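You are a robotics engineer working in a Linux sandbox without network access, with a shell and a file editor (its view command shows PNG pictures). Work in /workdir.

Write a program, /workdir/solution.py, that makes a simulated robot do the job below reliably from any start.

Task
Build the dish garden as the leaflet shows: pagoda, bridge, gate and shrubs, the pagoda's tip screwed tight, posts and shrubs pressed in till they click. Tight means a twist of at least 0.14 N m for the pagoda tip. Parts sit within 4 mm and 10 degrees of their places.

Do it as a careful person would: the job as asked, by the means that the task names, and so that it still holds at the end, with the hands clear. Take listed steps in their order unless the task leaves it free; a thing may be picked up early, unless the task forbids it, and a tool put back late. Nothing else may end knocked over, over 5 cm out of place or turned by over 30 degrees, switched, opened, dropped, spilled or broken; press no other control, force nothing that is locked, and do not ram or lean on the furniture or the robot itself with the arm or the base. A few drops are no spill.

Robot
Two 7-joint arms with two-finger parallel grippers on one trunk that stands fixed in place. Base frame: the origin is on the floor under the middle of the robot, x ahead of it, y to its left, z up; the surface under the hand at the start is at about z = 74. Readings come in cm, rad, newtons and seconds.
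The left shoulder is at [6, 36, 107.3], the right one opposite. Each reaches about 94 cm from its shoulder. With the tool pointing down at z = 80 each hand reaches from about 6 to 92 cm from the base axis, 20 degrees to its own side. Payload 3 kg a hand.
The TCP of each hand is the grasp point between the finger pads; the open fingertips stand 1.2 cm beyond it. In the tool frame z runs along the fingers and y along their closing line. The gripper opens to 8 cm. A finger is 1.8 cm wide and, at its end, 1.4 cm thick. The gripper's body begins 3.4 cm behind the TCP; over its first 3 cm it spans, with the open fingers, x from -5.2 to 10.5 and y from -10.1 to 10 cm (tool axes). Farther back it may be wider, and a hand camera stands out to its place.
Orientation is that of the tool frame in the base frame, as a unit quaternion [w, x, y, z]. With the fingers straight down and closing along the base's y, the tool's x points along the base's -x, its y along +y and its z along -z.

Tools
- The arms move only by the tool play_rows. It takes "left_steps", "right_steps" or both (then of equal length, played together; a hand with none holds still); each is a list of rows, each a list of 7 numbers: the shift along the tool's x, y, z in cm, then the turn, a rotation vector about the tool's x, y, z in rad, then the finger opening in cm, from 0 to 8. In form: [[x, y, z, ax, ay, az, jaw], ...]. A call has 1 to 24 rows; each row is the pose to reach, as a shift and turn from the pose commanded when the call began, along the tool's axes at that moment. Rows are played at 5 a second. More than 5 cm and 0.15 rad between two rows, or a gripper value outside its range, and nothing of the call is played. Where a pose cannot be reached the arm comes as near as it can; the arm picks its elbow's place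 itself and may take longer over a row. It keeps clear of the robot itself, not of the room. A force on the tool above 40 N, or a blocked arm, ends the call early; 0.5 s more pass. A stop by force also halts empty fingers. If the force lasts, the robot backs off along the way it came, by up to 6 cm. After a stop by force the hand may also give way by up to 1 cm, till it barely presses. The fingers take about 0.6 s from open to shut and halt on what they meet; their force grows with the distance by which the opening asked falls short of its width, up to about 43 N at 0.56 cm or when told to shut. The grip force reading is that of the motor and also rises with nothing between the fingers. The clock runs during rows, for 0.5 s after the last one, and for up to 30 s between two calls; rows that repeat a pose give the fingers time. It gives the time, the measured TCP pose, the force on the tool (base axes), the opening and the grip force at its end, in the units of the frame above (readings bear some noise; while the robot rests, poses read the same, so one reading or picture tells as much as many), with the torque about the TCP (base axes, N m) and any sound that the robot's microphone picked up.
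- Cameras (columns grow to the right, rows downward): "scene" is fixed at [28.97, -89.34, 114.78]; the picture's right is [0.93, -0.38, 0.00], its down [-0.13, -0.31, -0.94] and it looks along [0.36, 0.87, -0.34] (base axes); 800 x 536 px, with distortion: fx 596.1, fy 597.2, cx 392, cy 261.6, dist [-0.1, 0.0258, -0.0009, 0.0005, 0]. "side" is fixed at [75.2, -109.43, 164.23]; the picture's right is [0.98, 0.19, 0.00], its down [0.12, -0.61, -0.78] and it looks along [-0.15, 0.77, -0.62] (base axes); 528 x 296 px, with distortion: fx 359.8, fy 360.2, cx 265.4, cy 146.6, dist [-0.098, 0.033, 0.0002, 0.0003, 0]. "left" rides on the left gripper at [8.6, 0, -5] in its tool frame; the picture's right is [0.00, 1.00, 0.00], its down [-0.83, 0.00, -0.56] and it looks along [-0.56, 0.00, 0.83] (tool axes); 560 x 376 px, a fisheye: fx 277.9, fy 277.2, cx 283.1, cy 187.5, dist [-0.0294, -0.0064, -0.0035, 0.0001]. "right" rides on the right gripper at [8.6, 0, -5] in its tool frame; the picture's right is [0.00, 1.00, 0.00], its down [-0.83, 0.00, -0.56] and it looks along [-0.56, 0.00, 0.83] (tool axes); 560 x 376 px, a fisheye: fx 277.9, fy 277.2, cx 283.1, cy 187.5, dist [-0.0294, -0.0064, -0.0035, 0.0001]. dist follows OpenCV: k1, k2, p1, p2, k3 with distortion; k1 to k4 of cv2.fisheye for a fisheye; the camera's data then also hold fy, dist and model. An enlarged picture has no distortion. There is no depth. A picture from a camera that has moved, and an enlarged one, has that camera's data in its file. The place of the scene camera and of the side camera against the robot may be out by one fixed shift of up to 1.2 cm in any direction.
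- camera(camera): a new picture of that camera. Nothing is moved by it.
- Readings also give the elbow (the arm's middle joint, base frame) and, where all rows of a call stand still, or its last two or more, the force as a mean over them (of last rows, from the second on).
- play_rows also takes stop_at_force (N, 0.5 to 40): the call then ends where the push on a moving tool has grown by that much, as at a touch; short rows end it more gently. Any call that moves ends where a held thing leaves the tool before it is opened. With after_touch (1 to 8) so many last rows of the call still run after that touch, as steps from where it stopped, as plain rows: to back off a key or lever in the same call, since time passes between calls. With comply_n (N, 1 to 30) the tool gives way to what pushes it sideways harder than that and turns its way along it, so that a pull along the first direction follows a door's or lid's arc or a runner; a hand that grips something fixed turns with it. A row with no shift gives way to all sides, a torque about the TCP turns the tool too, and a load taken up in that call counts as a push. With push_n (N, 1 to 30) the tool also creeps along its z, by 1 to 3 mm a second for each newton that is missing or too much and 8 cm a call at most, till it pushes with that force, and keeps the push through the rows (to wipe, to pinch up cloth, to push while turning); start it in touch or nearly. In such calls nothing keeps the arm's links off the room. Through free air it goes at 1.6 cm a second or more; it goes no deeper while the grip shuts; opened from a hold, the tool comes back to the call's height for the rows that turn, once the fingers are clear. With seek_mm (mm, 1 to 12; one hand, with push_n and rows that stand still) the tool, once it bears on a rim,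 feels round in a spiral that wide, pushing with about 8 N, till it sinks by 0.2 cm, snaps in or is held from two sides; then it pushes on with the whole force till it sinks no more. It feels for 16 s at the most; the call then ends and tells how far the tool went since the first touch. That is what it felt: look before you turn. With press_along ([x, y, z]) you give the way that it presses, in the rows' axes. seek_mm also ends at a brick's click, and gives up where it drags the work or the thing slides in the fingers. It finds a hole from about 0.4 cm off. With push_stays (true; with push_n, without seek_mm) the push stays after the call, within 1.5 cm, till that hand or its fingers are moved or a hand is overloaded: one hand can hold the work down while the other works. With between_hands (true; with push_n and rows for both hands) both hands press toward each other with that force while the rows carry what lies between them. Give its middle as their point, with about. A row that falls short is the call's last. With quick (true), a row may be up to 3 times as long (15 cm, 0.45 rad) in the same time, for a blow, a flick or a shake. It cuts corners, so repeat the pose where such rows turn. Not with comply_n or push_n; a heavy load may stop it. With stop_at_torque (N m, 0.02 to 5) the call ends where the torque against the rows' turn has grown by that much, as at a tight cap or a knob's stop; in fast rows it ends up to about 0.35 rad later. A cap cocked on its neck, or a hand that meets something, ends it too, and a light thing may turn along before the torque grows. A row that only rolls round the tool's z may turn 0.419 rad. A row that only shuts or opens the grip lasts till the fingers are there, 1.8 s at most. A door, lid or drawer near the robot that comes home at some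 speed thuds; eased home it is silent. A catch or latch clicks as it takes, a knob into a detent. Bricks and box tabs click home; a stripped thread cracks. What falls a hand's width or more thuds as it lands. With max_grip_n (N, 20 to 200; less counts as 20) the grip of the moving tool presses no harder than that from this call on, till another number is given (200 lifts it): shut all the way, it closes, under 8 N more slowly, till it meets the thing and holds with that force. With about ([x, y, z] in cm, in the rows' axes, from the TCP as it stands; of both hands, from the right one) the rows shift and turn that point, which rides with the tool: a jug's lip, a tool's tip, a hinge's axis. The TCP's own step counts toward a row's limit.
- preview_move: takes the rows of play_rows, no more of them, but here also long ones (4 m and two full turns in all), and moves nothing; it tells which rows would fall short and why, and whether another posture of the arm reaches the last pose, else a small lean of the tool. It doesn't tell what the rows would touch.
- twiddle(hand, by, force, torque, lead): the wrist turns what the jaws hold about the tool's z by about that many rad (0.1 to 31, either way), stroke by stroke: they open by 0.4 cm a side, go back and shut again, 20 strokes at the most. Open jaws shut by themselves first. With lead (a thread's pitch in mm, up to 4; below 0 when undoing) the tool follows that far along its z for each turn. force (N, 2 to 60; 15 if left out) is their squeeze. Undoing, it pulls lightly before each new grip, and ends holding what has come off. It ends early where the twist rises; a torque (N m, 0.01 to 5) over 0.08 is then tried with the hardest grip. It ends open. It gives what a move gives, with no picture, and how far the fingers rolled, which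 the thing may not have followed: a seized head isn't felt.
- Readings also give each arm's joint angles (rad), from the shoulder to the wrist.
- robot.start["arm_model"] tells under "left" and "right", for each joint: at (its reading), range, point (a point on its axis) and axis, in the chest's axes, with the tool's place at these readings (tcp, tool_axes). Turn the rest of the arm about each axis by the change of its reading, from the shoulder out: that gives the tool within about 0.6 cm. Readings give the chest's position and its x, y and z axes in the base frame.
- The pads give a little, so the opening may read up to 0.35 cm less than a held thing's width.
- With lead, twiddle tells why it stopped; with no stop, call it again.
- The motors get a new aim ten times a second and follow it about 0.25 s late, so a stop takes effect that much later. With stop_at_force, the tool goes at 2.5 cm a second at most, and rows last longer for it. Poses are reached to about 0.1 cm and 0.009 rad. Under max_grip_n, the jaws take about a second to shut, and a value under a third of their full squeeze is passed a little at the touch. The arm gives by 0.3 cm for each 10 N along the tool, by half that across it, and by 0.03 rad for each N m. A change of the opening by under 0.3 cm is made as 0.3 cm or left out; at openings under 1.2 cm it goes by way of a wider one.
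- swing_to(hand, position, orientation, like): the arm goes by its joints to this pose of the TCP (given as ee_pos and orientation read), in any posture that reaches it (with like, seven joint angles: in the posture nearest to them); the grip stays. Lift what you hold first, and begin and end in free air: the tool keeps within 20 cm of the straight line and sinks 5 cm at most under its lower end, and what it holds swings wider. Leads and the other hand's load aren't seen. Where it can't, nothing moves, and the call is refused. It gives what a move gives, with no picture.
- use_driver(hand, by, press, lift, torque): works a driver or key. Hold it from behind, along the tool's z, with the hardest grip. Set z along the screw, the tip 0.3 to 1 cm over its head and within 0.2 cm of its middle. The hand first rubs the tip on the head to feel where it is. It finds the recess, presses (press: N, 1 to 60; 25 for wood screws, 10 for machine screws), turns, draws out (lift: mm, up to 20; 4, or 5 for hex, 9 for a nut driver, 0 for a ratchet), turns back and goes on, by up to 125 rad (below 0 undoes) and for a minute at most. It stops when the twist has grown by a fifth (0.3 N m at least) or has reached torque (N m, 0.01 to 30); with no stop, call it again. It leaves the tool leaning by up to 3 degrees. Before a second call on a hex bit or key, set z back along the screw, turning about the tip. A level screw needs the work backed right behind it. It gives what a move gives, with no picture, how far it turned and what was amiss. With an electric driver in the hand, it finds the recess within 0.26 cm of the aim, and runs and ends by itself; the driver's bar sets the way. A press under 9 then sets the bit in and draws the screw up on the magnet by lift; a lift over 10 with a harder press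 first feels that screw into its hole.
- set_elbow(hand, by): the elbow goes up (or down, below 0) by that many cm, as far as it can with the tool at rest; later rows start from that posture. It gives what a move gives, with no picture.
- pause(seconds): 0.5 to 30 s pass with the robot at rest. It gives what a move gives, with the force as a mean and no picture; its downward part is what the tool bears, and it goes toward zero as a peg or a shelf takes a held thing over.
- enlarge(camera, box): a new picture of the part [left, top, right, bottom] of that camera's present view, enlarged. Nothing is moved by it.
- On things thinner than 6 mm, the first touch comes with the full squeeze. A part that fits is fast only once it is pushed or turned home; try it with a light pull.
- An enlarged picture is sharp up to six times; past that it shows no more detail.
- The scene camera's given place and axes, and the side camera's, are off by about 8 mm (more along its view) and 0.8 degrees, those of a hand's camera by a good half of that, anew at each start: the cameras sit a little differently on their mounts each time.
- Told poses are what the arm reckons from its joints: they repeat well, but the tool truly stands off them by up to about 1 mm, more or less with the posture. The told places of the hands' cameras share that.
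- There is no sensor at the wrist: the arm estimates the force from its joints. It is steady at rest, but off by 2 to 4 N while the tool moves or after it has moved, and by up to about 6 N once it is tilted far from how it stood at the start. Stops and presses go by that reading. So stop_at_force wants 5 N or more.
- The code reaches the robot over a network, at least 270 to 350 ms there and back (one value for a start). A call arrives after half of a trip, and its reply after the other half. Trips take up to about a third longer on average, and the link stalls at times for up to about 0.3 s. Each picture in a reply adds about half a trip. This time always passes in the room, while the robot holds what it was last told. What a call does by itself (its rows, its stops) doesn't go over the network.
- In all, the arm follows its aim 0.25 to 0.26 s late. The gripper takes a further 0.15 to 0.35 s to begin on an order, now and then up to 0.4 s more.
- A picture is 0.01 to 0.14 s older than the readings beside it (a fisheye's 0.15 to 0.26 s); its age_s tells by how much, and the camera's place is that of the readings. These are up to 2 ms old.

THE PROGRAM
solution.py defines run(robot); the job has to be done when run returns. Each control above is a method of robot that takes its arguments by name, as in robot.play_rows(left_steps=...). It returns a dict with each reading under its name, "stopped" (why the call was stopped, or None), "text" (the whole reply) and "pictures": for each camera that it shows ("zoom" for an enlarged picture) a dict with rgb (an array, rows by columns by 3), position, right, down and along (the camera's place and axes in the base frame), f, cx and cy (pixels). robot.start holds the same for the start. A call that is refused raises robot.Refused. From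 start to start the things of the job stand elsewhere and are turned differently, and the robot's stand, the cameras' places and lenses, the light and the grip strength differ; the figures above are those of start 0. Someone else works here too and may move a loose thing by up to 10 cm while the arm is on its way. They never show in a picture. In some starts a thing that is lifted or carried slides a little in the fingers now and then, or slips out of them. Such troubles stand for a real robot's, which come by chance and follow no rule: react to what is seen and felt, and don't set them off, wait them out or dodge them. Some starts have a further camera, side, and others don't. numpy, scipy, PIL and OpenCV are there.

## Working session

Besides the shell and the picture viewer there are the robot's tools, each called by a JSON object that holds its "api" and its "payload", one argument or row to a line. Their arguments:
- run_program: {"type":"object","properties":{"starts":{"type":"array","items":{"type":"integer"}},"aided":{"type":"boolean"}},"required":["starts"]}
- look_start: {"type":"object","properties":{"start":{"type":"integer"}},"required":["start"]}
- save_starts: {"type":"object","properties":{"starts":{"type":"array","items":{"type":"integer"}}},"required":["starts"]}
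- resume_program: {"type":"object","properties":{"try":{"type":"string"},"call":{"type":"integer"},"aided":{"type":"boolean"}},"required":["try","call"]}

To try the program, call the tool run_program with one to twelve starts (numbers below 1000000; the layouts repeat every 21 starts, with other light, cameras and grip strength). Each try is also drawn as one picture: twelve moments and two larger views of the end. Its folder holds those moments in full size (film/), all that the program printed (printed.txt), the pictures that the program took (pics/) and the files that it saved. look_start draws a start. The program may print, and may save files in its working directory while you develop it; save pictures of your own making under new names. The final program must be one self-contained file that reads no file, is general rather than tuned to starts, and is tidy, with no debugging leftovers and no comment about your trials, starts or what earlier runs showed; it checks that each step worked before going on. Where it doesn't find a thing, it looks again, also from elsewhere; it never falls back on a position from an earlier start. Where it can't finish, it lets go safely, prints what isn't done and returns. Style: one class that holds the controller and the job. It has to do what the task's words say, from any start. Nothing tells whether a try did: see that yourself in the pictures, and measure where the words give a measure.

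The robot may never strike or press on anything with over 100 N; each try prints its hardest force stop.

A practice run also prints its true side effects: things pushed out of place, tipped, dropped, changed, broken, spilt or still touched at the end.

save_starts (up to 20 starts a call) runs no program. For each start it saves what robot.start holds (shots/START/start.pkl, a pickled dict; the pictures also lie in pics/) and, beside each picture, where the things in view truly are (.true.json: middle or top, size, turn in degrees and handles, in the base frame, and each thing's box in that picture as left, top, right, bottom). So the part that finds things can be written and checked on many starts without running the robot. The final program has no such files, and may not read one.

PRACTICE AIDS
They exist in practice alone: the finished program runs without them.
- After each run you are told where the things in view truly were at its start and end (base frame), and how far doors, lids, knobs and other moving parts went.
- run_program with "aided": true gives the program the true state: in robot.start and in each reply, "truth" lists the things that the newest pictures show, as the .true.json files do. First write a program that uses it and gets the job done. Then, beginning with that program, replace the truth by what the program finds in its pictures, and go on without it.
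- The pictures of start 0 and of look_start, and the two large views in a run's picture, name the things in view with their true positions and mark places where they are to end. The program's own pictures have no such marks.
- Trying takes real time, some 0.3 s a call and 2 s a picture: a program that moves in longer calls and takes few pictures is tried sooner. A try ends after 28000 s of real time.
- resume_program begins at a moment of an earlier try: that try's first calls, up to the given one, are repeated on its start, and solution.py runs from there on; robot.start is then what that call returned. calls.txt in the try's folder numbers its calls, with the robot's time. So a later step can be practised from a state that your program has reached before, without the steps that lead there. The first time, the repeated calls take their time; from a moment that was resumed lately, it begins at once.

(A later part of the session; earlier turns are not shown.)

```bash
cd /workdir && cat p3_*.py p4_*.py
```

```text
# ----------------------------------------------------------------------------------- vision

EDGE_GAIN = 2.5


def project(view, points):
    x, y, z = ((np.atleast_2d(points) - view.T[:3, 3]) @ view.T[:3, :3]).T
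    if view.lens == "fisheye":
        r = np.hypot(x, y) + 1e-9
        t = np.minimum(np.arctan2(r, z), 1.4)
        scale = t * np.polyval([*view.dist[::-1], 1], t * t) / r
    else:
        scale = 1 / np.maximum(z, 1e-3)
    return np.c_[view.cx + view.fx * x * scale, view.cy + view.fy * y * scale]


def sample(image, uv):
    """The picture's values at any array of pixel positions."""
    rows = uv.reshape(-1, 2).astype(np.float32)
    rows = np.r_[rows, np.zeros((-len(rows) % 256, 2), np.float32)].reshape(-1, 256, 2)
    values = cv2.remap(image, rows, None, cv2.INTER_LINEAR, borderMode=cv2.BORDER_REPLICATE)
    return values.reshape(-1, *image.shape[2:])[:uv.size // 2].reshape(*uv.shape[:-1], *image.shape[2:])


def hidden(eye, points, solids, depth=0.03):
    """Which points lie behind one of the convex solids as seen from the eye."""
    out = np.zeros(len(points), bool)
    rays = points - eye
    for planes in solids:
        room = planes[:, 3] - depth - planes[:, :3] @ eye
        rate = rays @ planes[:, :3].T
        cross = room / np.where(np.abs(rate) < 1e-9, 1e-9, rate)
        enter = np.where(rate < 0, cross, 0).max(1)
        out |= np.maximum(enter, 0) < np.where(rate >= 0, cross, 1).min(1).clip(max=1)
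    return out


def in_sight(view, points, margin=4):
    uv = project(view, points)
    ahead = unit(points - view.T[:3, 3]) @ view.T[:3, 2] > 0.45
    inside = ((uv >= margin) & (uv < np.array(view.rgb.shape[1::-1]) - margin)).all(1)
    return ahead & inside & ~hidden(view.T[:3, 3], points, view.screens, -0.1)


def outline(view, shape, T):
    """The edges of a model that the view should show: points, pixels and normals in the picture."""
    eye = carry(inv(T), view.T[:3, 3])
    sight = unit(eye - shape.points)
    a, b = (shape.face_a * sight).sum(1), (shape.face_b * sight).sum(1)
    rim = (a > 0) != (b > 0)
    index = np.flatnonzero(np.where(shape.soft, rim, np.maximum(a, b) > 0.08))
    index = index[np.abs((shape.along[index] * sight[index]).sum(1)) < 0.97]
    index = index[~hidden(eye, shape.points[index], shape.solids)]
    index = index[in_sight(view, carry(T, shape.points[index]))]
    points = carry(T, shape.points[index])
    uv = project(view, points)
    along = unit(project(view, points + 0.01 * shape.along[index] @ T[:3, :3].T) - uv)
    return SimpleNamespace(index=index, points=points, uv=uv, normal=along[:, ::-1] * [1, -1], rim=rim[index])


def find_edges(view, shape, T, reach):
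    """For each expected edge point, how far off the nearest strong edge lies (reach is in cm)."""
    seen = outline(view, shape, T)
    seen.slope = np.stack([((project(view, seen.points + 0.01 * e) - seen.uv) * seen.normal).sum(1) * 100
                           for e in np.eye(3)], 1)
    seen.miss = seen.weight = seen.found = np.zeros(len(seen.index))
    if len(seen.index) == 0:
        return seen
    scale = np.linalg.norm(seen.slope, axis=1)
    slack = shape.slack[seen.index] * scale
    window = np.maximum(np.maximum(reach * scale, slack * 1.5), 1.5)
    half = min(2.0 * window.max(), 70)
    offsets = np.linspace(-half, half, 2 * int(half) + 1 if half > 12 else 49)
    line = seen.uv[:, None] + offsets[:, None] * seen.normal[:, None]
    tangent = (seen.normal[:, ::-1] * [1, -1])[:, None]
    profile = sum(sample(view.smooth, line + k * tangent) for k in (-1.5, 0, 1.5)) / 3
    step = offsets[1] - offsets[0]
    level = ndimage.uniform_filter1d(profile.mean(2), 2 * int(8 / step) + 1, axis=1)
    change = np.linalg.norm(np.gradient(profile, step, axis=1), axis=2)
    strength = change / np.sqrt(level + 10) * EDGE_GAIN
    left, mid, right = change[:, :-2], change[:, 1:-1], change[:, 2:]
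    merit = np.sqrt(strength[:, 1:-1]) * np.exp(-0.5 * (offsets[1:-1] / window[:, None]) ** 2)
    best = np.where((mid >= left) & (mid >= right), merit, 0).argmax(1)
    rows = np.arange(len(best))
    l, m, r = left[rows, best], mid[rows, best], right[rows, best]
    seen.miss = offsets[best + 1] + step * np.clip(0.5 * (l - r) / np.minimum(l - 2 * m + r, -1e-6), -1, 1)
    strength = strength[rows, best + 1]
    seen.found = (np.abs(seen.miss) < np.maximum(1.3, 0.05 * scale) + slack) * strength.clip(0, 1)
    sure = strength ** 2 / (strength ** 2 + 1) * min(1, 40 / len(best))
    seen.weight = sure / (1 + (seen.miss / (0.5 * window)) ** 2) ** 2 / (1 + (0.03 * scale) ** 2 + slack ** 2)
    return seen


def narrowing(reach):
    return [r for r in (1.2, 0.8, 0.8, 0.5, 0.5, 0.3, 0.3, 0.2, 0.2, 0.12, 0.12, 0.07, 0.07, 0.04, 0.04) if r <= reach]


def fit(views, shape, T, spread, reach=0.3, axes=np.eye(3)):
    """Move a model onto the edges in the views.

    spread tells how far it may shift (cm) and turn (degrees) along the three given axes.
    Returns the pose and the share of its edges that were found.
    """
    prior = 1 / (np.array(spread, float) * np.repeat([1, np.pi / 180], 3) + 1e-6) ** 2
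    total, share = np.zeros(6), 0.0
    for window in narrowing(reach):
        middle = carry(T, shape.middle)
        H, b, found, expected = np.diag(prior), -prior * total, 0.0, 0
        for view in views:
            seen = find_edges(view, shape, T, window)
            if len(seen.index):
                J = np.c_[seen.slope @ axes, np.cross(seen.points - middle, seen.slope) @ axes]
                H = H + J.T @ (J * seen.weight[:, None])
                b = b + J.T @ (seen.weight * seen.miss)
                worth = np.where(shape.slack[seen.index] > 0, 0.25, 1)
                found, expected = found + worth @ seen.found, expected + worth.sum()
        step = np.linalg.solve(H, b)
        total += step
        T = pose(middle + axes @ step[:3], axes @ step[3:]) @ pose(-middle) @ T
        share = found / max(expected, 25)
    return T, share


def edge_maps(view, blur):
    """Edge strength for eight directions, widened so that a coarse search finds it."""
    image = cv2.GaussianBlur(view.smooth, (0, 0), max(0.4 * blur, 0.5))
    gx, gy = (cv2.Sobel(image, cv2.CV_32F, *d) / 8 for d in ((1, 0), (0, 1)))
    norm = EDGE_GAIN * max(0.5 * blur, 1) / np.sqrt(cv2.blur(image.mean(2), (9, 9)) + 10)
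    maps = np.array([np.linalg.norm(gx * np.cos(a) + gy * np.sin(a), axis=2) * norm
                     for a in np.arange(8, dtype=np.float32) * np.float32(np.pi / 8)])
    maps = np.maximum(maps - 0.8 * np.roll(maps, 4, 0), 0)
    return np.array([cv2.GaussianBlur(m / (m + 1.5), (0, 0), max(0.5 * blur, 0.5)) for m in maps])


def search(view, shape, guesses, radius, keep=3):
    """Slide each guessed pose over the picture, level and within radius, and keep the best few."""
    middle = carry(guesses[0], shape.middle)
    scale = view.fx / np.linalg.norm(middle - view.T[:3, 3])
    pitch = max(radius / 8, 1.5 / scale)
    maps = edge_maps(view, pitch * scale)
    grid = np.array([(x, y, 0) for x, y in itertools.product(np.arange(-radius, radius + 1e-6, pitch), repeat=2)])
    slides = project(view, middle + grid) - project(view, middle)
    results = []
    for T in guesses:
        seen = outline(view, shape, T)
        if len(seen.index) < 12:
            continue
        pick = slice(None, None, 1 + len(seen.index) // 160)
        bins = np.round(np.arctan2(seen.normal[pick, 1], seen.normal[pick, 0]) * 8 / np.pi).astype(int) % 8
        uv = np.round(seen.uv[pick] + slides[:, None]).astype(int)
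        weights = np.where(seen.rim[pick], 1.0, 0.6)
        values = maps[bins, uv[..., 1].clip(0, maps.shape[1] - 1), uv[..., 0].clip(0, maps.shape[2] - 1)]
        scores = values @ weights / weights.sum()
        results.append((scores.max(), moved(T, grid[scores.argmax()])))
    return [T for _, T in sorted(results, key=lambda r: -r[0])[:keep]]


def calibrate(views, sightings, shape, T):
    """Fit a model's pose, and each hand camera's place on its mount, to views from several sides.

    sightings are the poses at which the single views show the model. The rows of the state are
    small poses: the model, the two cameras, and each view's own error.
    """
    spread = np.array([(2, 2, 0.03, 0.1, 0.1, 5)] + [(0.5, 0.5, 0.9, 0.5, 0.5, 0.5)] * 2 + [[0.04] * 6] * len(views))
    spread *= np.repeat([1, np.pi / 180], 3)
    state = np.zeros_like(spread)
    for k, (view, seen) in enumerate(zip(views, sightings)):
        error = inv(view.told) @ T @ inv(seen) @ view.T
        state[3 + k] = np.r_[error[:3, 3], rotvec_of(error)]
    for window in narrowing(0.2):
        H, b = np.diag(spread.ravel() ** -2), -(state / spread ** 2).ravel()
        fitted = T @ pose(*state[0].reshape(2, 3))
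        for k, view in enumerate(views):
            camera = 1 + HANDS.index(view.name)
            view.T = view.told @ pose(*(state[camera] + state[3 + k]).reshape(2, 3))
            seen = find_edges(view, shape, fitted, window)
            J = np.zeros((len(seen.index), *state.shape))
            for rows, F, sign in (([0], fitted, 1), ([camera, 3 + k], view.T, -1)):
                levers = np.cross(seen.points - F[:3, 3], seen.slope)
                J[:, rows] = sign * np.c_[seen.slope @ F[:3, :3], levers @ F[:3, :3]][:, None]
            J = J.reshape(len(J), state.size)
            H, b = H + J.T @ (J * seen.weight[:, None]), b + J.T @ (seen.weight * seen.miss)
        state += np.linalg.solve(H, b).reshape(state.shape)
    fitted, *eyes = (pose(*row.reshape(2, 3)) for row in state[:3])
    return T @ fitted, eyes


def make_view(picture, correction=np.eye(4), white=None, name=None):
    T = frame(picture["position"], [picture[k] for k in ("right", "down", "along")])
    rgb = np.asarray(picture["rgb"])
    return SimpleNamespace(T=T @ correction, told=T, rgb=rgb, screens=[], white=white, name=name,
                           smooth=cv2.GaussianBlur(rgb.astype(np.float32), (0, 0), 0.9),
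                           fx=picture["f"], fy=picture.get("fy", picture["f"]),
                           cx=picture["cx"] - 0.3, cy=picture["cy"] - 0.3,
                           lens=picture.get("model", "pinhole"), dist=picture.get("dist"))


# ------------------------------------------------------------------------------------- arms

def make_arm(data, chest):
    points, axes = carry(chest, data["point"]), unit(data["axis"]) @ chest[:3, :3].T
    tool = chest @ frame(data["tcp"], data["tool_axes"])
    cross = np.array([np.cross(np.eye(3), a) for a in axes])
    low, high = np.array(data["range"]).T
    return SimpleNamespace(points=points, axes=axes, cross=cross, tool=tool, at=np.array(data["at"]),
                           low=low, high=high, shoulder=points[0], sign=np.sign(axes[0, 2]))


def forward(arm, joints):
    """For rows of joint angles: the tool's poses, the joints' axes and a point on each axis."""
    R, p = np.tile(np.eye(3), (len(joints), 1, 1)), np.zeros((len(joints), 3))
    axes, points = [], []
    for k, change in enumerate((joints - arm.at).T[:, :, None, None]):
        axes.append(R @ arm.axes[k])
        points.append(R @ arm.points[k] + p)
        R = R @ (np.eye(3) + np.sin(change) * arm.cross[k] + (1 - np.cos(change)) * (arm.cross[k] @ arm.cross[k]))
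        p = points[-1] - R @ arm.points[k]
    T = np.tile(np.eye(4), (len(joints), 1, 1))
    T[:, :3, :3], T[:, :3, 3] = R @ arm.tool[:3, :3], R @ arm.tool[:3, 3] + p
    return T, np.stack(axes, 1), np.stack(points, 1)


def solve(arm, targets, joints, rounds, rest=None):
    """Damped least squares from the given joints. Returns them and how far each pose is missed (cm)."""
    for count in range(rounds + 1):
        T, axes, points = forward(arm, joints)
        error = np.c_[(targets[:, :3, 3] - T[:, :3, 3]) / 100,
                      Rotation.from_matrix(targets[:, :3, :3] @ T[:, :3, :3].transpose(0, 2, 1)).as_rotvec()]
        if count == rounds:
            return joints, np.linalg.norm(error * np.repeat([100, 30], 3), axis=1)
        pull = 0 * joints if rest is None or count > rounds - 6 else 0.3 * (rest - joints) * [0, 0, 1, 0, 0.5, 0, 0]
        Jt = np.concatenate([np.cross(axes, T[:, None, :3, 3] - points) / 100, axes], 2)
        J = Jt.transpose(0, 2, 1)
        error = error - (J @ pull[..., None])[..., 0]
        step = pull + (Jt @ np.linalg.solve(J @ Jt + 2e-4 * np.eye(6), error[..., None]))[..., 0]
        step /= np.maximum(1, np.abs(step).max(1, keepdims=True) / 0.35)
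        joints = np.clip(joints + step, arm.low, arm.high)
        joints[:, 3] = np.maximum(joints[:, 3], 0.5)


def bearing(arm, point):
    return np.degrees(np.arctan2(point[1] - arm.shoulder[1], point[0] - arm.shoulder[0]))


def lean_and_spin(arm, T):
    """A tool pose as a lean away from straight down and a spin that lies within the wrist's range."""
    lean = swing(-Z, T[:3, 2])
    middle = bearing(arm, T[:3, 3]) + 45 * arm.sign
    return rotvec_of(lean), middle + (yaw_of(inv(lean) @ T @ inv(DOWN)) - middle + 180) % 360 - 180


def awkwardness(arm, joints, miss):
    """A cost for each posture; inf where it misses its pose or comes near a joint's end."""
    room = np.minimum(joints - arm.low, arm.high - joints)[:, [0, 1, 2, 4, 5, 6]].min(1)
    cost = (2 * np.maximum(0, 0.45 - joints[:, 5]) * (1 + 4 * np.abs(joints[:, 4])) + 0.5 * joints[:, 4] ** 2
            + 2 * np.maximum(0, 0.85 - joints[:, 3]) + 4 * np.maximum(0, 0.35 - room) + 0.5 * joints[:, 2] ** 4)
    return np.where((miss < 0.1) & (room > 0.06) & (np.abs(joints[:, 4]) < 1.9), cost, np.inf)


def natural(arm, targets):
    """The elbow-up posture for each tool pose, and its awkwardness."""
    targets = np.array(targets)
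    heading = np.radians([bearing(arm, T[:3, 3]) for T in targets])
    spin = np.radians([lean_and_spin(arm, T)[1] for T in targets])
    rest = np.tile([0, 0.5, 0, 1.8, 0, 0.9, 0], (len(targets), 1))
    rest[:, 0], rest[:, 6] = arm.sign * heading, arm.sign * (heading - spin)
    joints, miss = solve(arm, targets, np.clip(rest, arm.low, arm.high), 22, rest)
    return joints, awkwardness(arm, joints, miss)


def follow(arm, joints, path):
    """The postures that the arm takes along a path of rows, and their awkwardness."""
    postures, misses = [np.array([joints])], []
    for T in path:
        posture, miss = solve(arm, T[None], postures[-1], 3)
        postures.append(posture)
        misses.append(miss)
    postures = np.concatenate(postures[1:])
    return postures, awkwardness(arm, postures, np.concatenate(misses))


def line(start, end, step=4.0):
    count = int(np.ceil(max(gap(start, end) / step, twist(start, end) / 7, 1e-6)))
    return [blend(start, end, (k + 1) / count) for k in range(count)]


def route(arm, start, end, ease=1.0):
    """Poses from start to end, with the wrist spinning the way round that its range allows.

    With ease under 1 the tool is upright midway, and leans only over that share of the way at each end.
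    """
    (lean_a, spin_a), (lean_b, spin_b) = lean_and_spin(arm, start), lean_and_spin(arm, end)
    if twist(start, end) < 25:
        spin_b = spin_a + (spin_b - spin_a + 180) % 360 - 180
    leaning = np.linalg.norm(lean_b - lean_a) if ease == 1 else max(map(np.linalg.norm, (lean_a, lean_b))) / ease
    count = int(np.ceil(max(gap(start, end) / 4, (leaning + abs(np.radians(spin_b - spin_a))) / 0.13, 1e-6)))
    return [pose(start[:3, 3] + (end[:3, 3] - start[:3, 3]) * s,
                 lean_a * max(0, 1 - s / ease) + lean_b * max(0, 1 - (1 - s) / ease))
            @ turn(Z, spin_a + (spin_b - spin_a) * s) @ DOWN for s in np.arange(1, count + 1) / count]


def tool_at(point, spin=0.0, tilt=0.0):
    """A tool pose; with tilt above zero the fingers lean away from the camera, which comes down."""
    return flat(*point, spin) @ turn(Y, -tilt) @ DOWN


# -------------------------------------------------------------------------------- clearance
# A box is a pose, three half sizes and a margin that is added all round.

def box(width, depth, low, high, x=0.0, y=0.0, margin=0.0):
    return shift(x, y, (low + high) / 2), np.array([width, depth, high - low]) / 2, margin


def boxes_at(T, boxes):
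    return [(T @ B, half, margin) for B, half, margin in boxes]


def box_solid(B, half, margin=0.0):
    return place_solid(B, np.c_[np.r_[np.eye(3), -np.eye(3)], np.tile(half + margin, 2)])


def finger_boxes(jaw):
    return [part for side in (-1, 1) for part in (
        box(1.3, 1.25, -1.4, 0.85, y=side * (jaw / 2 + 0.72), margin=0.25),
        box(1.6, 2.2, -3.5, -1.8, y=side * (jaw / 2 + 1.3), margin=0.25))]


def body_boxes():
    """The palm, its motor box, the camera on its stalk, and the wrist."""
    camera = shift(9.1, 0, -8.0) @ turn(Y, 45)
    return [box(3.6, 19.3, -6.0, -3.9, margin=0.5), box(5.2, 19.1, -11.5, -6.2, margin=0.7),
            box(2.2, 6.0, -9.2, -5.3, x=-4.1, margin=0.3), *boxes_at(camera, [box(3.1, 3.1, -1.55, 1.55, margin=0.2)]),
            box(5.0, 1.0, -11.0, -9.6, x=5.0, margin=0.4), box(5.0, 3.0, -15.0, -12.0, x=5.0, margin=1.5),
            box(0.0, 0.0, -25.0, -14.0, margin=5.0)]


FOREARM = [box(0.0, 12.0, -34.0, 0.0, margin=5.8)]


def forearm_poses(arm, joints):
    _, axes, points = forward(arm, joints)
    along, across = arm.sign * axes[:, 4], axes[:, 5]
    T = np.tile(np.eye(4), (len(joints), 1, 1))
    T[:, :3] = np.stack([np.cross(across, along), across, along, points[:, 4]], 2)
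    return T


def clearance(poses, boxes, obstacles, far=3.0):
    """For each pose, the smallest gap (up to far) between the boxes that ride on it and the obstacles."""
    own, half, margin = (np.array(v) for v in zip(*boxes))
    other, other_half, other_margin = (np.array(v) for v in zip(*obstacles))
    own = np.asarray(poses)[:, None] @ own
    centres = np.einsum("mij,nkmi->nkmj", other[:, :3, :3], own[:, :, None, :3, 3] - other[:, :3, 3])
    distance = np.linalg.norm(np.maximum(np.abs(centres) - other_half, 0), axis=3)
    n, k, m = np.nonzero(distance < (np.linalg.norm(half, axis=1) + margin + far)[:, None] + other_margin)
    turned = own[n, k, :3, :3].transpose(0, 2, 1) @ other[m, :3, :3]
    crossed = np.cross(turned[:, :, None], np.eye(3)).reshape(-1, 9, 3)
    nearest = centres[n, k, m] - np.clip(centres[n, k, m], -other_half[m], other_half[m])
    axes = unit(np.concatenate([np.tile(np.eye(3), (len(n), 1, 1)), turned, crossed, nearest[:, None]], 1))
    gaps = (np.abs(axes @ centres[n, k, m, :, None]) - np.abs(axes) @ other_half[m, :, None]
            - np.abs(axes @ turned.transpose(0, 2, 1)) @ half[k, :, None]).max((1, 2), initial=-far)
    out = np.full(len(own), far)
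    np.minimum.at(out, n, gaps - margin[k] - other_margin[m])
    return out
```

```bash
cd /workdir && cat p5_*.py p6_*.py
```

```text
# ------------------------------------------------------------------------------------ parts

def make_kind(shapes, colours, boxes, turns, holds=(), rests=(), rough=(), step=0.1, squeeze=25):
    """What is known of a kind of part.

    colours: one for each solid; turns: its symmetry about z;
    rests: the turns in which it can lie, the first being the one in which it is laid down;
    holds: where the jaws can take it, each as a closing axis, a width and a point.
    """
    corners = [np.unique([end for edge in edges for end in edge[:2]], axis=0)
               for edges, solids in [*shapes, *rough] if solids]
    shape, hull = model(shapes, step, rough), np.concatenate(corners)
    paint = list(zip(itertools.cycle(colours.split()), corners))
    colour = max((np.ptp(points, axis=0).prod(), c) for c, points in paint if c != "stone" or not holds)[1]
    return SimpleNamespace(shape=shape, hull=hull, paint=paint, colour=colour, boxes=boxes, turns=turns,
                           round=turns > 4, holds=holds, rests=rests, squeeze=squeeze, proof=0.6 if turns > 4 else 0.72,
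                           radius=np.linalg.norm(hull - shape.middle, axis=1).max())


UPRIGHT, ON_SIDE, ON_FLANK, UPSIDE_DOWN = np.eye(4), turn(Y, 90), turn(X, 90), turn(Y, 180)


def storey_kind(width, height):
    return make_kind(storey_shapes(width, 0, height), "red", [box(width, width, 0, height)], 4,
                     [(Y, width, Z * 1.3), (Y, width, Z * 0.5), (Z, height, Z * height / 2)],
                     [UPRIGHT, ON_SIDE, UPSIDE_DOWN])


def roof_kind(width, ridge, height):
    return make_kind(roof_shapes(width, ridge, height), "dark", [box(width, width, 0, 0.9), box(ridge, ridge, 0, height)],
                     4, [(Y, width, Z * 1.0), (Z, height, Z * height / 2)], [UPRIGHT, ON_SIDE, UPSIDE_DOWN])


def shrub_kind(colour):
    holds = [(turn(X, a)[:3, 1], 3.8, Z * 3.1) for a in (0, 30, -30, 55, -55)] + [(Y, 1.2, Z * 0.2)]
    return make_kind(shrub_shapes(), "brass dark " + colour,
                     [box(0, 0, 3.1, 3.1, margin=1.9), box(0, 0, -0.7, 1.5, margin=0.5)], 24, holds,
                     [ON_SIDE, turn(Y, 101), UPSIDE_DOWN], crown_shapes())


KINDS = {
    "plinth": make_kind(plinth_shapes(), "stone red", [box(4.8, 4.8, 0, 1.4), box(3.6, 3.6, 1.4, 3.4)], 4,
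                        [(Y, 3.6, Z * 3.5), (Y, 4.8, Z * 0.7), (Z, 3.4, Z * 1.7)],
                        [UPRIGHT, turn(Y, 106.7), ON_SIDE, UPSIDE_DOWN]),
    "large roof": roof_kind(5.8, 3.6, 2.1),
    "large storey": storey_kind(3.1, 1.8),
    "medium roof": roof_kind(4.7, 2.8, 1.9),
    "small storey": storey_kind(2.3, 1.6),
    "small roof": roof_kind(3.6, 2.0, 1.7),
    "tip": make_kind(tip_shapes(), "brass", [box(2.0, 2.0, 0, 1.3), box(1.2, 1.2, 1.3, 3.6)], 12,
                     [(Y, 2.1, Z * 1.3), (Y, 2.1, Z * 1.6)], [ON_SIDE, UPRIGHT, turn(Y, 104)]),
    "deck": make_kind(deck_shapes(), "wood", [box(10, 5, 0, 1.5), box(6, 5, 0, 2.4)], 2,
                      [(Y, 5.0, (x, 0, 1.6)) for x in (0, 2, -2)] + [(Z, 2.4, (0, 0, 1.2))],
                      [UPRIGHT, ON_FLANK, UPSIDE_DOWN]),
    "railing": make_kind(railing_shapes(), "red", [box(8.1, 0.5, 1.6, 4.0), box(4.6, 0.5, 0, 1.6)], 2,
                         [(Y, 0.5, (x, 0, 3.2)) for x in (0, 1.8, -1.8)] + [(Z, 4.1, (x, 0, 2.0)) for x in (1.2, -1.2)],
                         [ON_FLANK, UPRIGHT]),
    "red shrub": shrub_kind("crimson"),
    "green shrub": shrub_kind("leaf"),
    "post": make_kind(post_shapes(), "brass dark red brass", [box(1.5, 1.5, 0, 6.63), box(0.6, 0.6, -1.2, 7.73)], 24,
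                      [(Y, 1.5, Z * 4.9), (Y, 1.5, Z * 5.8), (Y, 1.5, Z * 1.6)], [ON_SIDE], squeeze=200),
    "lintel": make_kind(lintel_shapes(), "dark", [box(10.4, 2.0, 0, 1.4)], 2,
                        [(axis, width, (x, 0, 0.7)) for axis, width in ((Y, 2.0), (Z, 1.4)) for x in (0, 2.2, -2.2)],
                        [UPRIGHT, ON_FLANK]),
}
RACK_PLACES = ([("railing", shift(x, -0.65, 2.0)) for x in (5.5, -5.5)]
               + [("post", shift(x, -7.65, 1.95)) for x in (2, -4)])
DISH = make_kind(dish_shapes(), "stone",
                 [box(30, 20, 0, LAWN), box(0.74, 0.74, LAWN, 15.34, *ROD), box(0.5, 0.5, 15, ROD_TOP, *ROD),
                  *(box(0.6, 20, 0, 3.56, x) for x in (-14.6, 14.6)), *(box(30, 0.6, 0, 3.56, y=y) for y in (-9.6, 9.6)),
                  *(box(1.9, 6.15, LAWN, LAWN + 0.65, BRIDGE[0] + x, BRIDGE[1]) for x in (-4.65, 4.65))], 1, step=0.2)
DISH.paint = [("lawn", oblong(28.6, 18.6, LAWN)), ("pond", oblong(4.0, 11.0, LAWN + 0.01, -1.0, -3.7))]
LAWN_BORDER = model([drawn(oblong(28.5, 18.5, LAWN + 0.15))], 0.4)
RACK = make_kind(rack_shapes(), "wood", [box(21.05, 20.4, 0, 1.95), *(box(4.6, 1.3, 0, 3.0, x, -0.65) for x in (5.5, -5.5))],
                 1, step=0.4)
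RACK.paint += [(colour, carry(T, points)) for name, T in RACK_PLACES for colour, points in KINDS[name].paint
               if colour == "red"]
LEAFLET = make_kind(leaflet_shapes(), "stone", boxes_at(LEAFLET_FACE, [box(42.2, 30.2, -0.3, 0, y=15.1, margin=0.2)])
                    + [box(42.2, 10, 0, 12, y=13), box(300, 10, 0, 80, y=24)], 1, step=0.8)
TILTS = (0, 15, -15, 28, -28, 37, -42, -48, -53)


def leaflet_steps():
    """Each step: the part, its seat in the dish's frame, and from how far above it is threaded on."""
    stack = (("plinth", 3.3), ("large roof", 6.7), ("large storey", 8.8), ("medium roof", 10.6),
             ("small storey", 12.5), ("small roof", 14.1), ("tip", 16.0))
    steps = [(name, shift(*ROD, z), ROD_TOP - z) for name, z in stack]
    steps.append(("deck", shift(*BRIDGE, LAWN), 0.65))
    steps += [("railing", shift(BRIDGE[0], BRIDGE[1] + y, LAWN + 0.9), 1.5) for y in (1.7, -1.7)]
    steps += [(name, shift(*spot, LAWN - 0.05), 1.2)
              for name, spot in zip(("red shrub", "green shrub", "green shrub"), SHRUB_SOCKETS)]
    steps += [("post", shift(*spot, LAWN - 0.05), 1.2) for spot in POST_SOCKETS]
    steps.append(("lintel", flat(*np.mean(POST_SOCKETS, 0), LAWN + 6.58, 90), 1.1))
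    return [SimpleNamespace(name=name, seat=seat, entry=entry, thing=None, done=False,
                            clicks=name.endswith(("shrub", "post"))) for name, seat, entry in steps]


def alike(kind, T):
    """The poses that look the same as T."""
    return [T @ turn(Z, a) for a in range(0, 360, 360 // kind.turns)]


def nearest_alike(kind, T, near):
    """The pose that looks the same as T and is turned most like near."""
    if kind.round:
        return pose(T[:3, 3]) @ swing(near[:3, 2], T[:3, 2]) @ pose(-near[:3, 3]) @ near
    return min(alike(kind, T), key=lambda A: twist(A, near))


def unrolled(kind, T):
    """For a round part that is not upright, the like pose whose y axis is level."""
    if not kind.round or abs(T[2, 2]) > 0.95:
        return T
    return flat(*T[:3, 3], np.degrees(np.arctan2(T[1, 2], T[0, 2]))) @ turn(Y, angle(Z, T[:3, 2]))


def lowest(kind, T):
    return carry(T, kind.hull)[:, 2].min()


def centre(kind, T):
    return carry(T, kind.shape.middle)


def resting(kind, rest):
    """The part as it lies in the given way, with its middle over the origin."""
    return pose(-np.r_[centre(kind, rest)[:2], lowest(kind, rest)]) @ rest


def fingertip_drop(P, width):
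    """How far the open fingertips reach below the TCP."""
    return np.abs(P[2, :3]) @ (0.9, width / 2 + 2.1, 0) - 1.2 * min(P[2, 2], 0)


def grips_of(kind, T, floor):
    """The ways in which the jaws can close on a part that lies at T, as tool poses in the part's frame."""
    upright = abs(T[2, 2]) > 0.95
    spins = [turn(Z, a) for a in range(0, 180, 360 // kind.turns)] if upright or not kind.round else [UPRIGHT]
    grips = []
    for (index, (axis, width, point)), spin in itertools.product(enumerate(kind.holds), spins):
        closing = (T @ spin)[:3, :3] @ axis
        if abs(closing[2]) > 0.45 or (axis[2] == 1 and spin is not spins[0]):
            continue
        for side, tilt in itertools.product((-1, 1), TILTS):
            P = pose(carry(T @ spin, point))
            across = unit(np.cross(side * closing, -Z))
            P[:3, :3] = np.c_[across, side * closing, np.cross(across, side * closing)] @ turn(Y, -tilt)[:3, :3]
            P[2, 3] = max(P[2, 3], floor + 0.1 + fingertip_drop(P, width))
            grips.append(SimpleNamespace(pose=inv(T) @ P, width=width, cost=0.005 * abs(tilt) + 0.15 * min(index, 2)))
    room = [clearance([g.pose], finger_boxes(g.width + 0.5), kind.boxes, 0.2)[0] for g in grips]
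    palm = clearance([g.pose for g in grips], body_boxes(), kind.boxes, 0.3) if grips else []
    return [g for g, a, b in zip(grips, room, palm) if a > 0 and b > 0.1]


def set_down_poses(kind, grip):
    """The tool poses that lay a held part down at the origin; it may lean a little and tip into place."""
    poses = []
    for R in alike(kind, resting(kind, kind.rests[0])):
        P = R @ grip.pose
        tilt = np.degrees(np.arctan2(-P[2, 0], -P[2, 2]))
        if abs(P[2, 1]) < 0.14 and -78 < tilt < 62 and all(angle(P[:3, 2], other[:3, 2]) > 1 for other in poses):
            P = P @ turn(Y, np.clip(tilt - np.clip(tilt, -45, 32), -25, 25))
            depth = min(lowest(kind, P @ inv(grip.pose)), P[2, 3] - fingertip_drop(P, grip.width) - 0.1)
            poses.append(moved(P, -Z * depth))
    return poses[:2]


# ---------------------------------------------------------------------------------- finding

def rays(view, uv):
    """The directions in which pixels look."""
    flat_uv = (np.asarray(uv, float) - (view.cx, view.cy)) / (view.fx, view.fy)
    seen = np.linalg.norm(flat_uv, axis=-1, keepdims=True) + 1e-9
    slope = seen
    if view.lens == "fisheye":
        for _ in range(6):
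            slope = np.minimum(seen / np.polyval([*view.dist[::-1], 1], slope ** 2), 1.3)
        slope = np.tan(slope)
    return unit(np.concatenate([flat_uv * slope / seen, np.ones_like(seen)], -1)) @ view.T[:3, :3].T


def on_level(view, uv, z):
    """Where the rays of pixels meet the level z."""
    direction, eye = rays(view, uv), view.T[:3, 3]
    return eye + direction * (z - eye[2]) / np.minimum(direction[..., 2:], -0.05)


def colour_map(view, shrink=1, level=TABLE + 0.5):
    """The view at a coarser pitch: a mask for each colour, and where nothing known hides the level."""
    image = cv2.resize(view.smooth, None, fx=1 / shrink, fy=1 / shrink, interpolation=cv2.INTER_AREA)
    logs = np.log((image + 4) / (view.white + 4))
    red, blue, light = logs[..., 0] - logs[..., 1], logs[..., 2] - logs[..., 1], logs.mean(2)
    neutral = np.maximum(np.abs(red), np.abs(blue)) < 0.1
    shade = light - ndimage.maximum_filter(np.where(neutral, light, -1).clip(-0.35, 0.1), image.shape[0] // 4)
    crimson = (red > 0.8) & (blue > 0.01)
    masks = {"red": (red > 0.47) & ~crimson, "crimson": crimson,
             "leaf": (red < -0.25) & (blue < -0.72), "pond": (red < -0.45) & (blue > 0.15),
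             "lawn": (red < -0.17) & (blue < -0.25), "brass": (np.abs(red - 0.19) < 0.3) & (blue < -0.56),
             "wood": (np.abs(red - 0.3) < 0.17) & (np.abs(blue + 0.41) < 0.16),
             "dark": (np.abs(red - 0.14) < 0.21) & (np.abs(blue + 0.09) < 0.17)
             & (shade < np.where(np.minimum(red, -blue) > 0.07, -0.25, -0.42))}
    pixels = (np.stack(np.meshgrid(*map(np.arange, image.shape[1::-1])), -1) + 0.5) * shrink - 0.5
    ground = on_level(view, pixels, level)
    free = ~hidden(view.T[:3, 3], ground.reshape(-1, 3), view.screens, -0.15).reshape(ground.shape[:2])
    return SimpleNamespace(masks=masks, free=free, shrink=shrink, pixels=pixels, ground=ground)


def blobs(view, colour, smallest, largest, within):
    """The middle pixels of the patches of a colour whose area on the table (cm²) is in the given range."""
    chart = view.chart
    mask = chart.masks[colour] & chart.free & within
    area = np.abs(np.cross(*np.gradient(chart.ground, axis=(0, 1)))[..., 2])
    labels, count = ndimage.label(ndimage.binary_closing(mask) | mask)
    sizes = ndimage.sum(area, labels, np.arange(count) + 1)
    return [np.average(chart.pixels[labels == k + 1], 0, area[labels == k + 1])
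            for k in np.argsort(-sizes) if smallest < sizes[k] < largest]


def match(view, paint, middle, guesses, radius):
    """Slide each guessed pose over the picture by up to radius (cm) till its colours fit best.

    Returns (score, pose) for each, best first. A score of 1 says that every patch is filled with its
    colour and that the colour ends at the patch's border.
    """
    size = max(np.ptp(np.concatenate([points for _, points in paint]), axis=0))
    scale = view.fx / np.linalg.norm(carry(guesses[0], middle) - view.T[:3, 3])
    chart = colour_map(view, max(1.0, scale * max(size / 60, 0.1)), carry(guesses[0], middle)[2])
    scale /= chart.shrink
    band, slide = 2 * int(max(0.35, size / 20) * scale) + 1, int(radius * scale)
    margin = int((size + 2) * scale) + slide
    colours = {colour for colour, _ in paint if colour in chart.masks}
    maps = {c: np.pad(np.where(chart.free, chart.masks[c], 0.3).astype(np.float32), margin, constant_values=0.3)
            for c in colours}
    results = []
    for T in guesses:
        pieces = sorted(((c, carry(T, points)) for c, points in paint),
                        key=lambda piece: -np.linalg.norm(piece[1].mean(0) - view.T[:3, 3]) if len(paint) > 2 else 0)
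        outlines = [(project(view, points) + 0.5) / chart.shrink - 0.5 + margin for _, points in pieces]
        low = np.floor(np.concatenate(outlines).min(0)).astype(int) - band
        high = np.ceil(np.concatenate(outlines).max(0)).astype(int) + band
        if (low < slide).any() or (high + slide > np.array(chart.free.shape[::-1]) + 2 * margin).any():
            continue
        canvas = np.zeros((high - low)[::-1], np.uint8)
        for (colour, _), points in zip(pieces, outlines):
            cv2.fillConvexPoly(canvas, cv2.convexHull(np.round((points - low) * 16).astype(np.int32)),
                               1 + sorted(colours).index(colour) if colour in colours else 99, shift=4)
        scores, total = np.zeros((2 * slide + 1,) * 2, np.float32), 1e-6
        for index, colour in enumerate(sorted(colours)):
            inside = canvas == index + 1
            around = cv2.dilate(inside.astype(np.uint8), np.ones((band, band), np.uint8)).astype(bool) & ~inside
            if inside.any():
                stencil = (inside / inside.sum() - around / around.sum()).astype(np.float32)
                window = maps[colour][low[1] - slide:high[1] + slide, low[0] - slide:high[0] + slide]
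                scores += np.sqrt(inside.sum()) * cv2.matchTemplate(window, stencil, cv2.TM_CCORR)
                total += np.sqrt(inside.sum())
        _, score, _, best = cv2.minMaxLoc(scores)
        point = carry(T, middle)
        found = on_level(view, project(view, point)[0] + (np.array(best) - slide) * chart.shrink, point[2])
        results.append((score / total, moved(T, found - point)))
    return sorted(results, key=lambda result: -result[0])


def likeness(view, kind, T):
    """How well the colours in the view agree with a part at T, from 0 to 1."""
    return max([0.0] + [score for score, _ in match(view, kind.paint, kind.shape.middle, [T], 0)])


def poses_at(view, uv, kind, rest, floor):
    """The poses in which a part could lie on the floor in the given way, its middle seen at the pixel uv."""
    R = resting(kind, rest)
    span = 360 // kind.turns if abs(rest[2, 2]) > 0.95 else 360
    x, y, _ = on_level(view, uv, floor + centre(kind, R)[2])
    return [flat(x, y, floor, yaw) @ R for yaw in np.arange(0, span, 15 if kind.radius < 3.5 else 9)]


def refine(view, kind, T, trust=0.0):
    """Measure a resting part that lies near T: (merit, pose). With trust, its colours count for less."""
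    middle = centre(kind, T)
    turned = [pose(middle) @ turn(Z, a) @ pose(-middle) @ T for a in range(-18, 19, 6)]
    best = (0.0, T)
    for attempt in range(2):
        for guess in search(view, kind.shape, turned, 1.3, 2) if attempt else [T]:
            found, share = fit([view], kind.shape, guess, (0.5, 0.5, 0.02, 0.3, 0.3, 8), 0.3)
            best = max(best, (min(1.0, trust + 1.25 * likeness(view, kind, found)) * share, found), key=lambda b: b[0])
        if best[0] > 0.85:
            break
    return best


def identify(view, uv, kind, floors, fallen=False):
    """The best reading of the view as a part of this kind near the pixel uv: (merit, pose).

    floors(point, doubt) gives the levels on which something within doubt of a point may lie.
    """
    best = (0.0, None)
    rests = kind.rests if fallen else kind.rests[:1 + kind.round]
    for floor, rest in itertools.product(floors(on_level(view, uv, TABLE + 2), 2.5), rests):
        ranked = match(view, kind.paint, kind.shape.middle, poses_at(view, uv, kind, rest, floor), 1 + kind.radius / 3)
        tried = []
        for score, T in ranked:
            if score < max(0.35, ranked[0][0] - 0.12, best[0] - 0.25) or len(tried) == 2:
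                break
            if all(twist(nearest_alike(kind, T, other), other) > 25 for other in tried):
                tried.append(T)
                merit, T = refine(view, kind, T)
                if floor in floors(centre(kind, T), 0.0):
                    best = max(best, (merit - 0.04 * (rest is not rests[0]), T), key=lambda b: b[0])
    return best


def screens_in(view, boxes):
    """The solids of those boxes that may show in the view."""
    field = np.degrees(np.arctan(np.hypot(*view.rgb.shape[:2]) / 2 / view.fx)) if view.lens == "pinhole" else 90
    solids = []
    for B, half, margin in boxes:
        toward, size = B[:3, 3] - view.T[:3, 3], np.linalg.norm(half + margin)
        if angle(toward, view.T[:3, 2]) < field + np.degrees(np.arcsin(min(1, size / np.linalg.norm(toward)))):
            solids.append(box_solid(B, half, margin))
    return solids


def table_colour(view):
    points = np.array([(x, y, TABLE) for x in range(40, 58, 2) for y in range(-44, 45, 3)])
    return np.median(sample(view.smooth, project(view, points[in_sight(view, points)])), 0)


def on_table(points, wall):
    return (np.abs(points[..., 0] - 65) < 41) & (points[..., 1] > -64) & (points[..., 1] < wall)


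def find_board(views, kind, colour, level, wall):
    """The pose of the dish or the rack in wide views, or None."""
    best = (0.35, None)
    for view in views:
        for uv in blobs(view, colour, 150, 1200, on_table(view.chart.ground, wall)):
            x, y, _ = on_level(view, uv, TABLE + level)
            guesses = [flat(x, y, TABLE, yaw) for yaw in range(0, 360, 6)]
            for score, T in match(view, kind.paint, Z * level, guesses, 5)[:1]:
                T, share = fit([view], kind.shape, T, (1, 1, 0.05, 0.1, 0.1, 4), 0.8)
                best = max(best, (score * share, T), key=lambda b: b[0])
    return best[1]


def sight_dish(view, T):
    """The dish's pose as one view shows it, and the share of its edges that were found.

    The lawn's border is fitted first, since the double edge of the rim can mislead.
    """
    masks = colour_map(view).masks
    green = cv2.GaussianBlur(200 * (masks["lawn"] | masks["pond"]).astype(np.float32), (0, 0), 1.5)
    green = SimpleNamespace(**{**vars(view), "smooth": green[..., None]})
    T = (match(view, DISH.paint, Z * LAWN, [T], 4) + [(0, T)])[0][1]
    guesses = [fit([green], LAWN_BORDER, T, (1, 1, 1, 0.6, 0.6, 1.5), 0.8)[0], T]
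    return max((fit([view], DISH.shape, guess, (0.5,) * 6, reach) for guess in guesses for reach in (0.2, 0.5)),
               key=lambda found: found[1])


def find_leaflet(views, dish):
    """The pose of the leaflet, which stands behind the dish, or None."""
    guesses = [flat(dish[0, 3] + x, dish[1, 3] + y, TABLE, yaw)
               for x in (12, 17, 22, 27) for y in range(-12, 13, 6) for yaw in range(-99, -80, 3)]
    fits = [fit(views, LEAFLET.shape, T, (2, 2, 0.05, 0.1, 0.1, 4), 1.2)
            for view in views for T in search(view, LEAFLET.shape, guesses, 3, 2)]
    return max(fits + [(None, 0.6)], key=lambda found: found[1])[0]


def find_wall(views):
    """Where the bare table ends on the left."""
    ys = np.arange(45, 76, 0.5)
    grid = np.array([[(x, y, TABLE) for x in range(40, 96, 2)] for y in ys])
    wood = seen = 0
    for view in views:
        visible = in_sight(view, grid.reshape(-1, 3), 12).reshape(grid.shape[:2])
        colour = np.log((sample(view.smooth, project(view, grid.reshape(-1, 3))) + 4) / (view.white + 4))
        wood = wood + (visible & (colour[:, 0] - colour[:, 2] > 0.3).reshape(visible.shape)).sum(1)
        seen = seen + visible.sum(1)
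    return ys[np.argmax(np.append(wood[:-1] > 0.6 * seen[:-1], True))]
```

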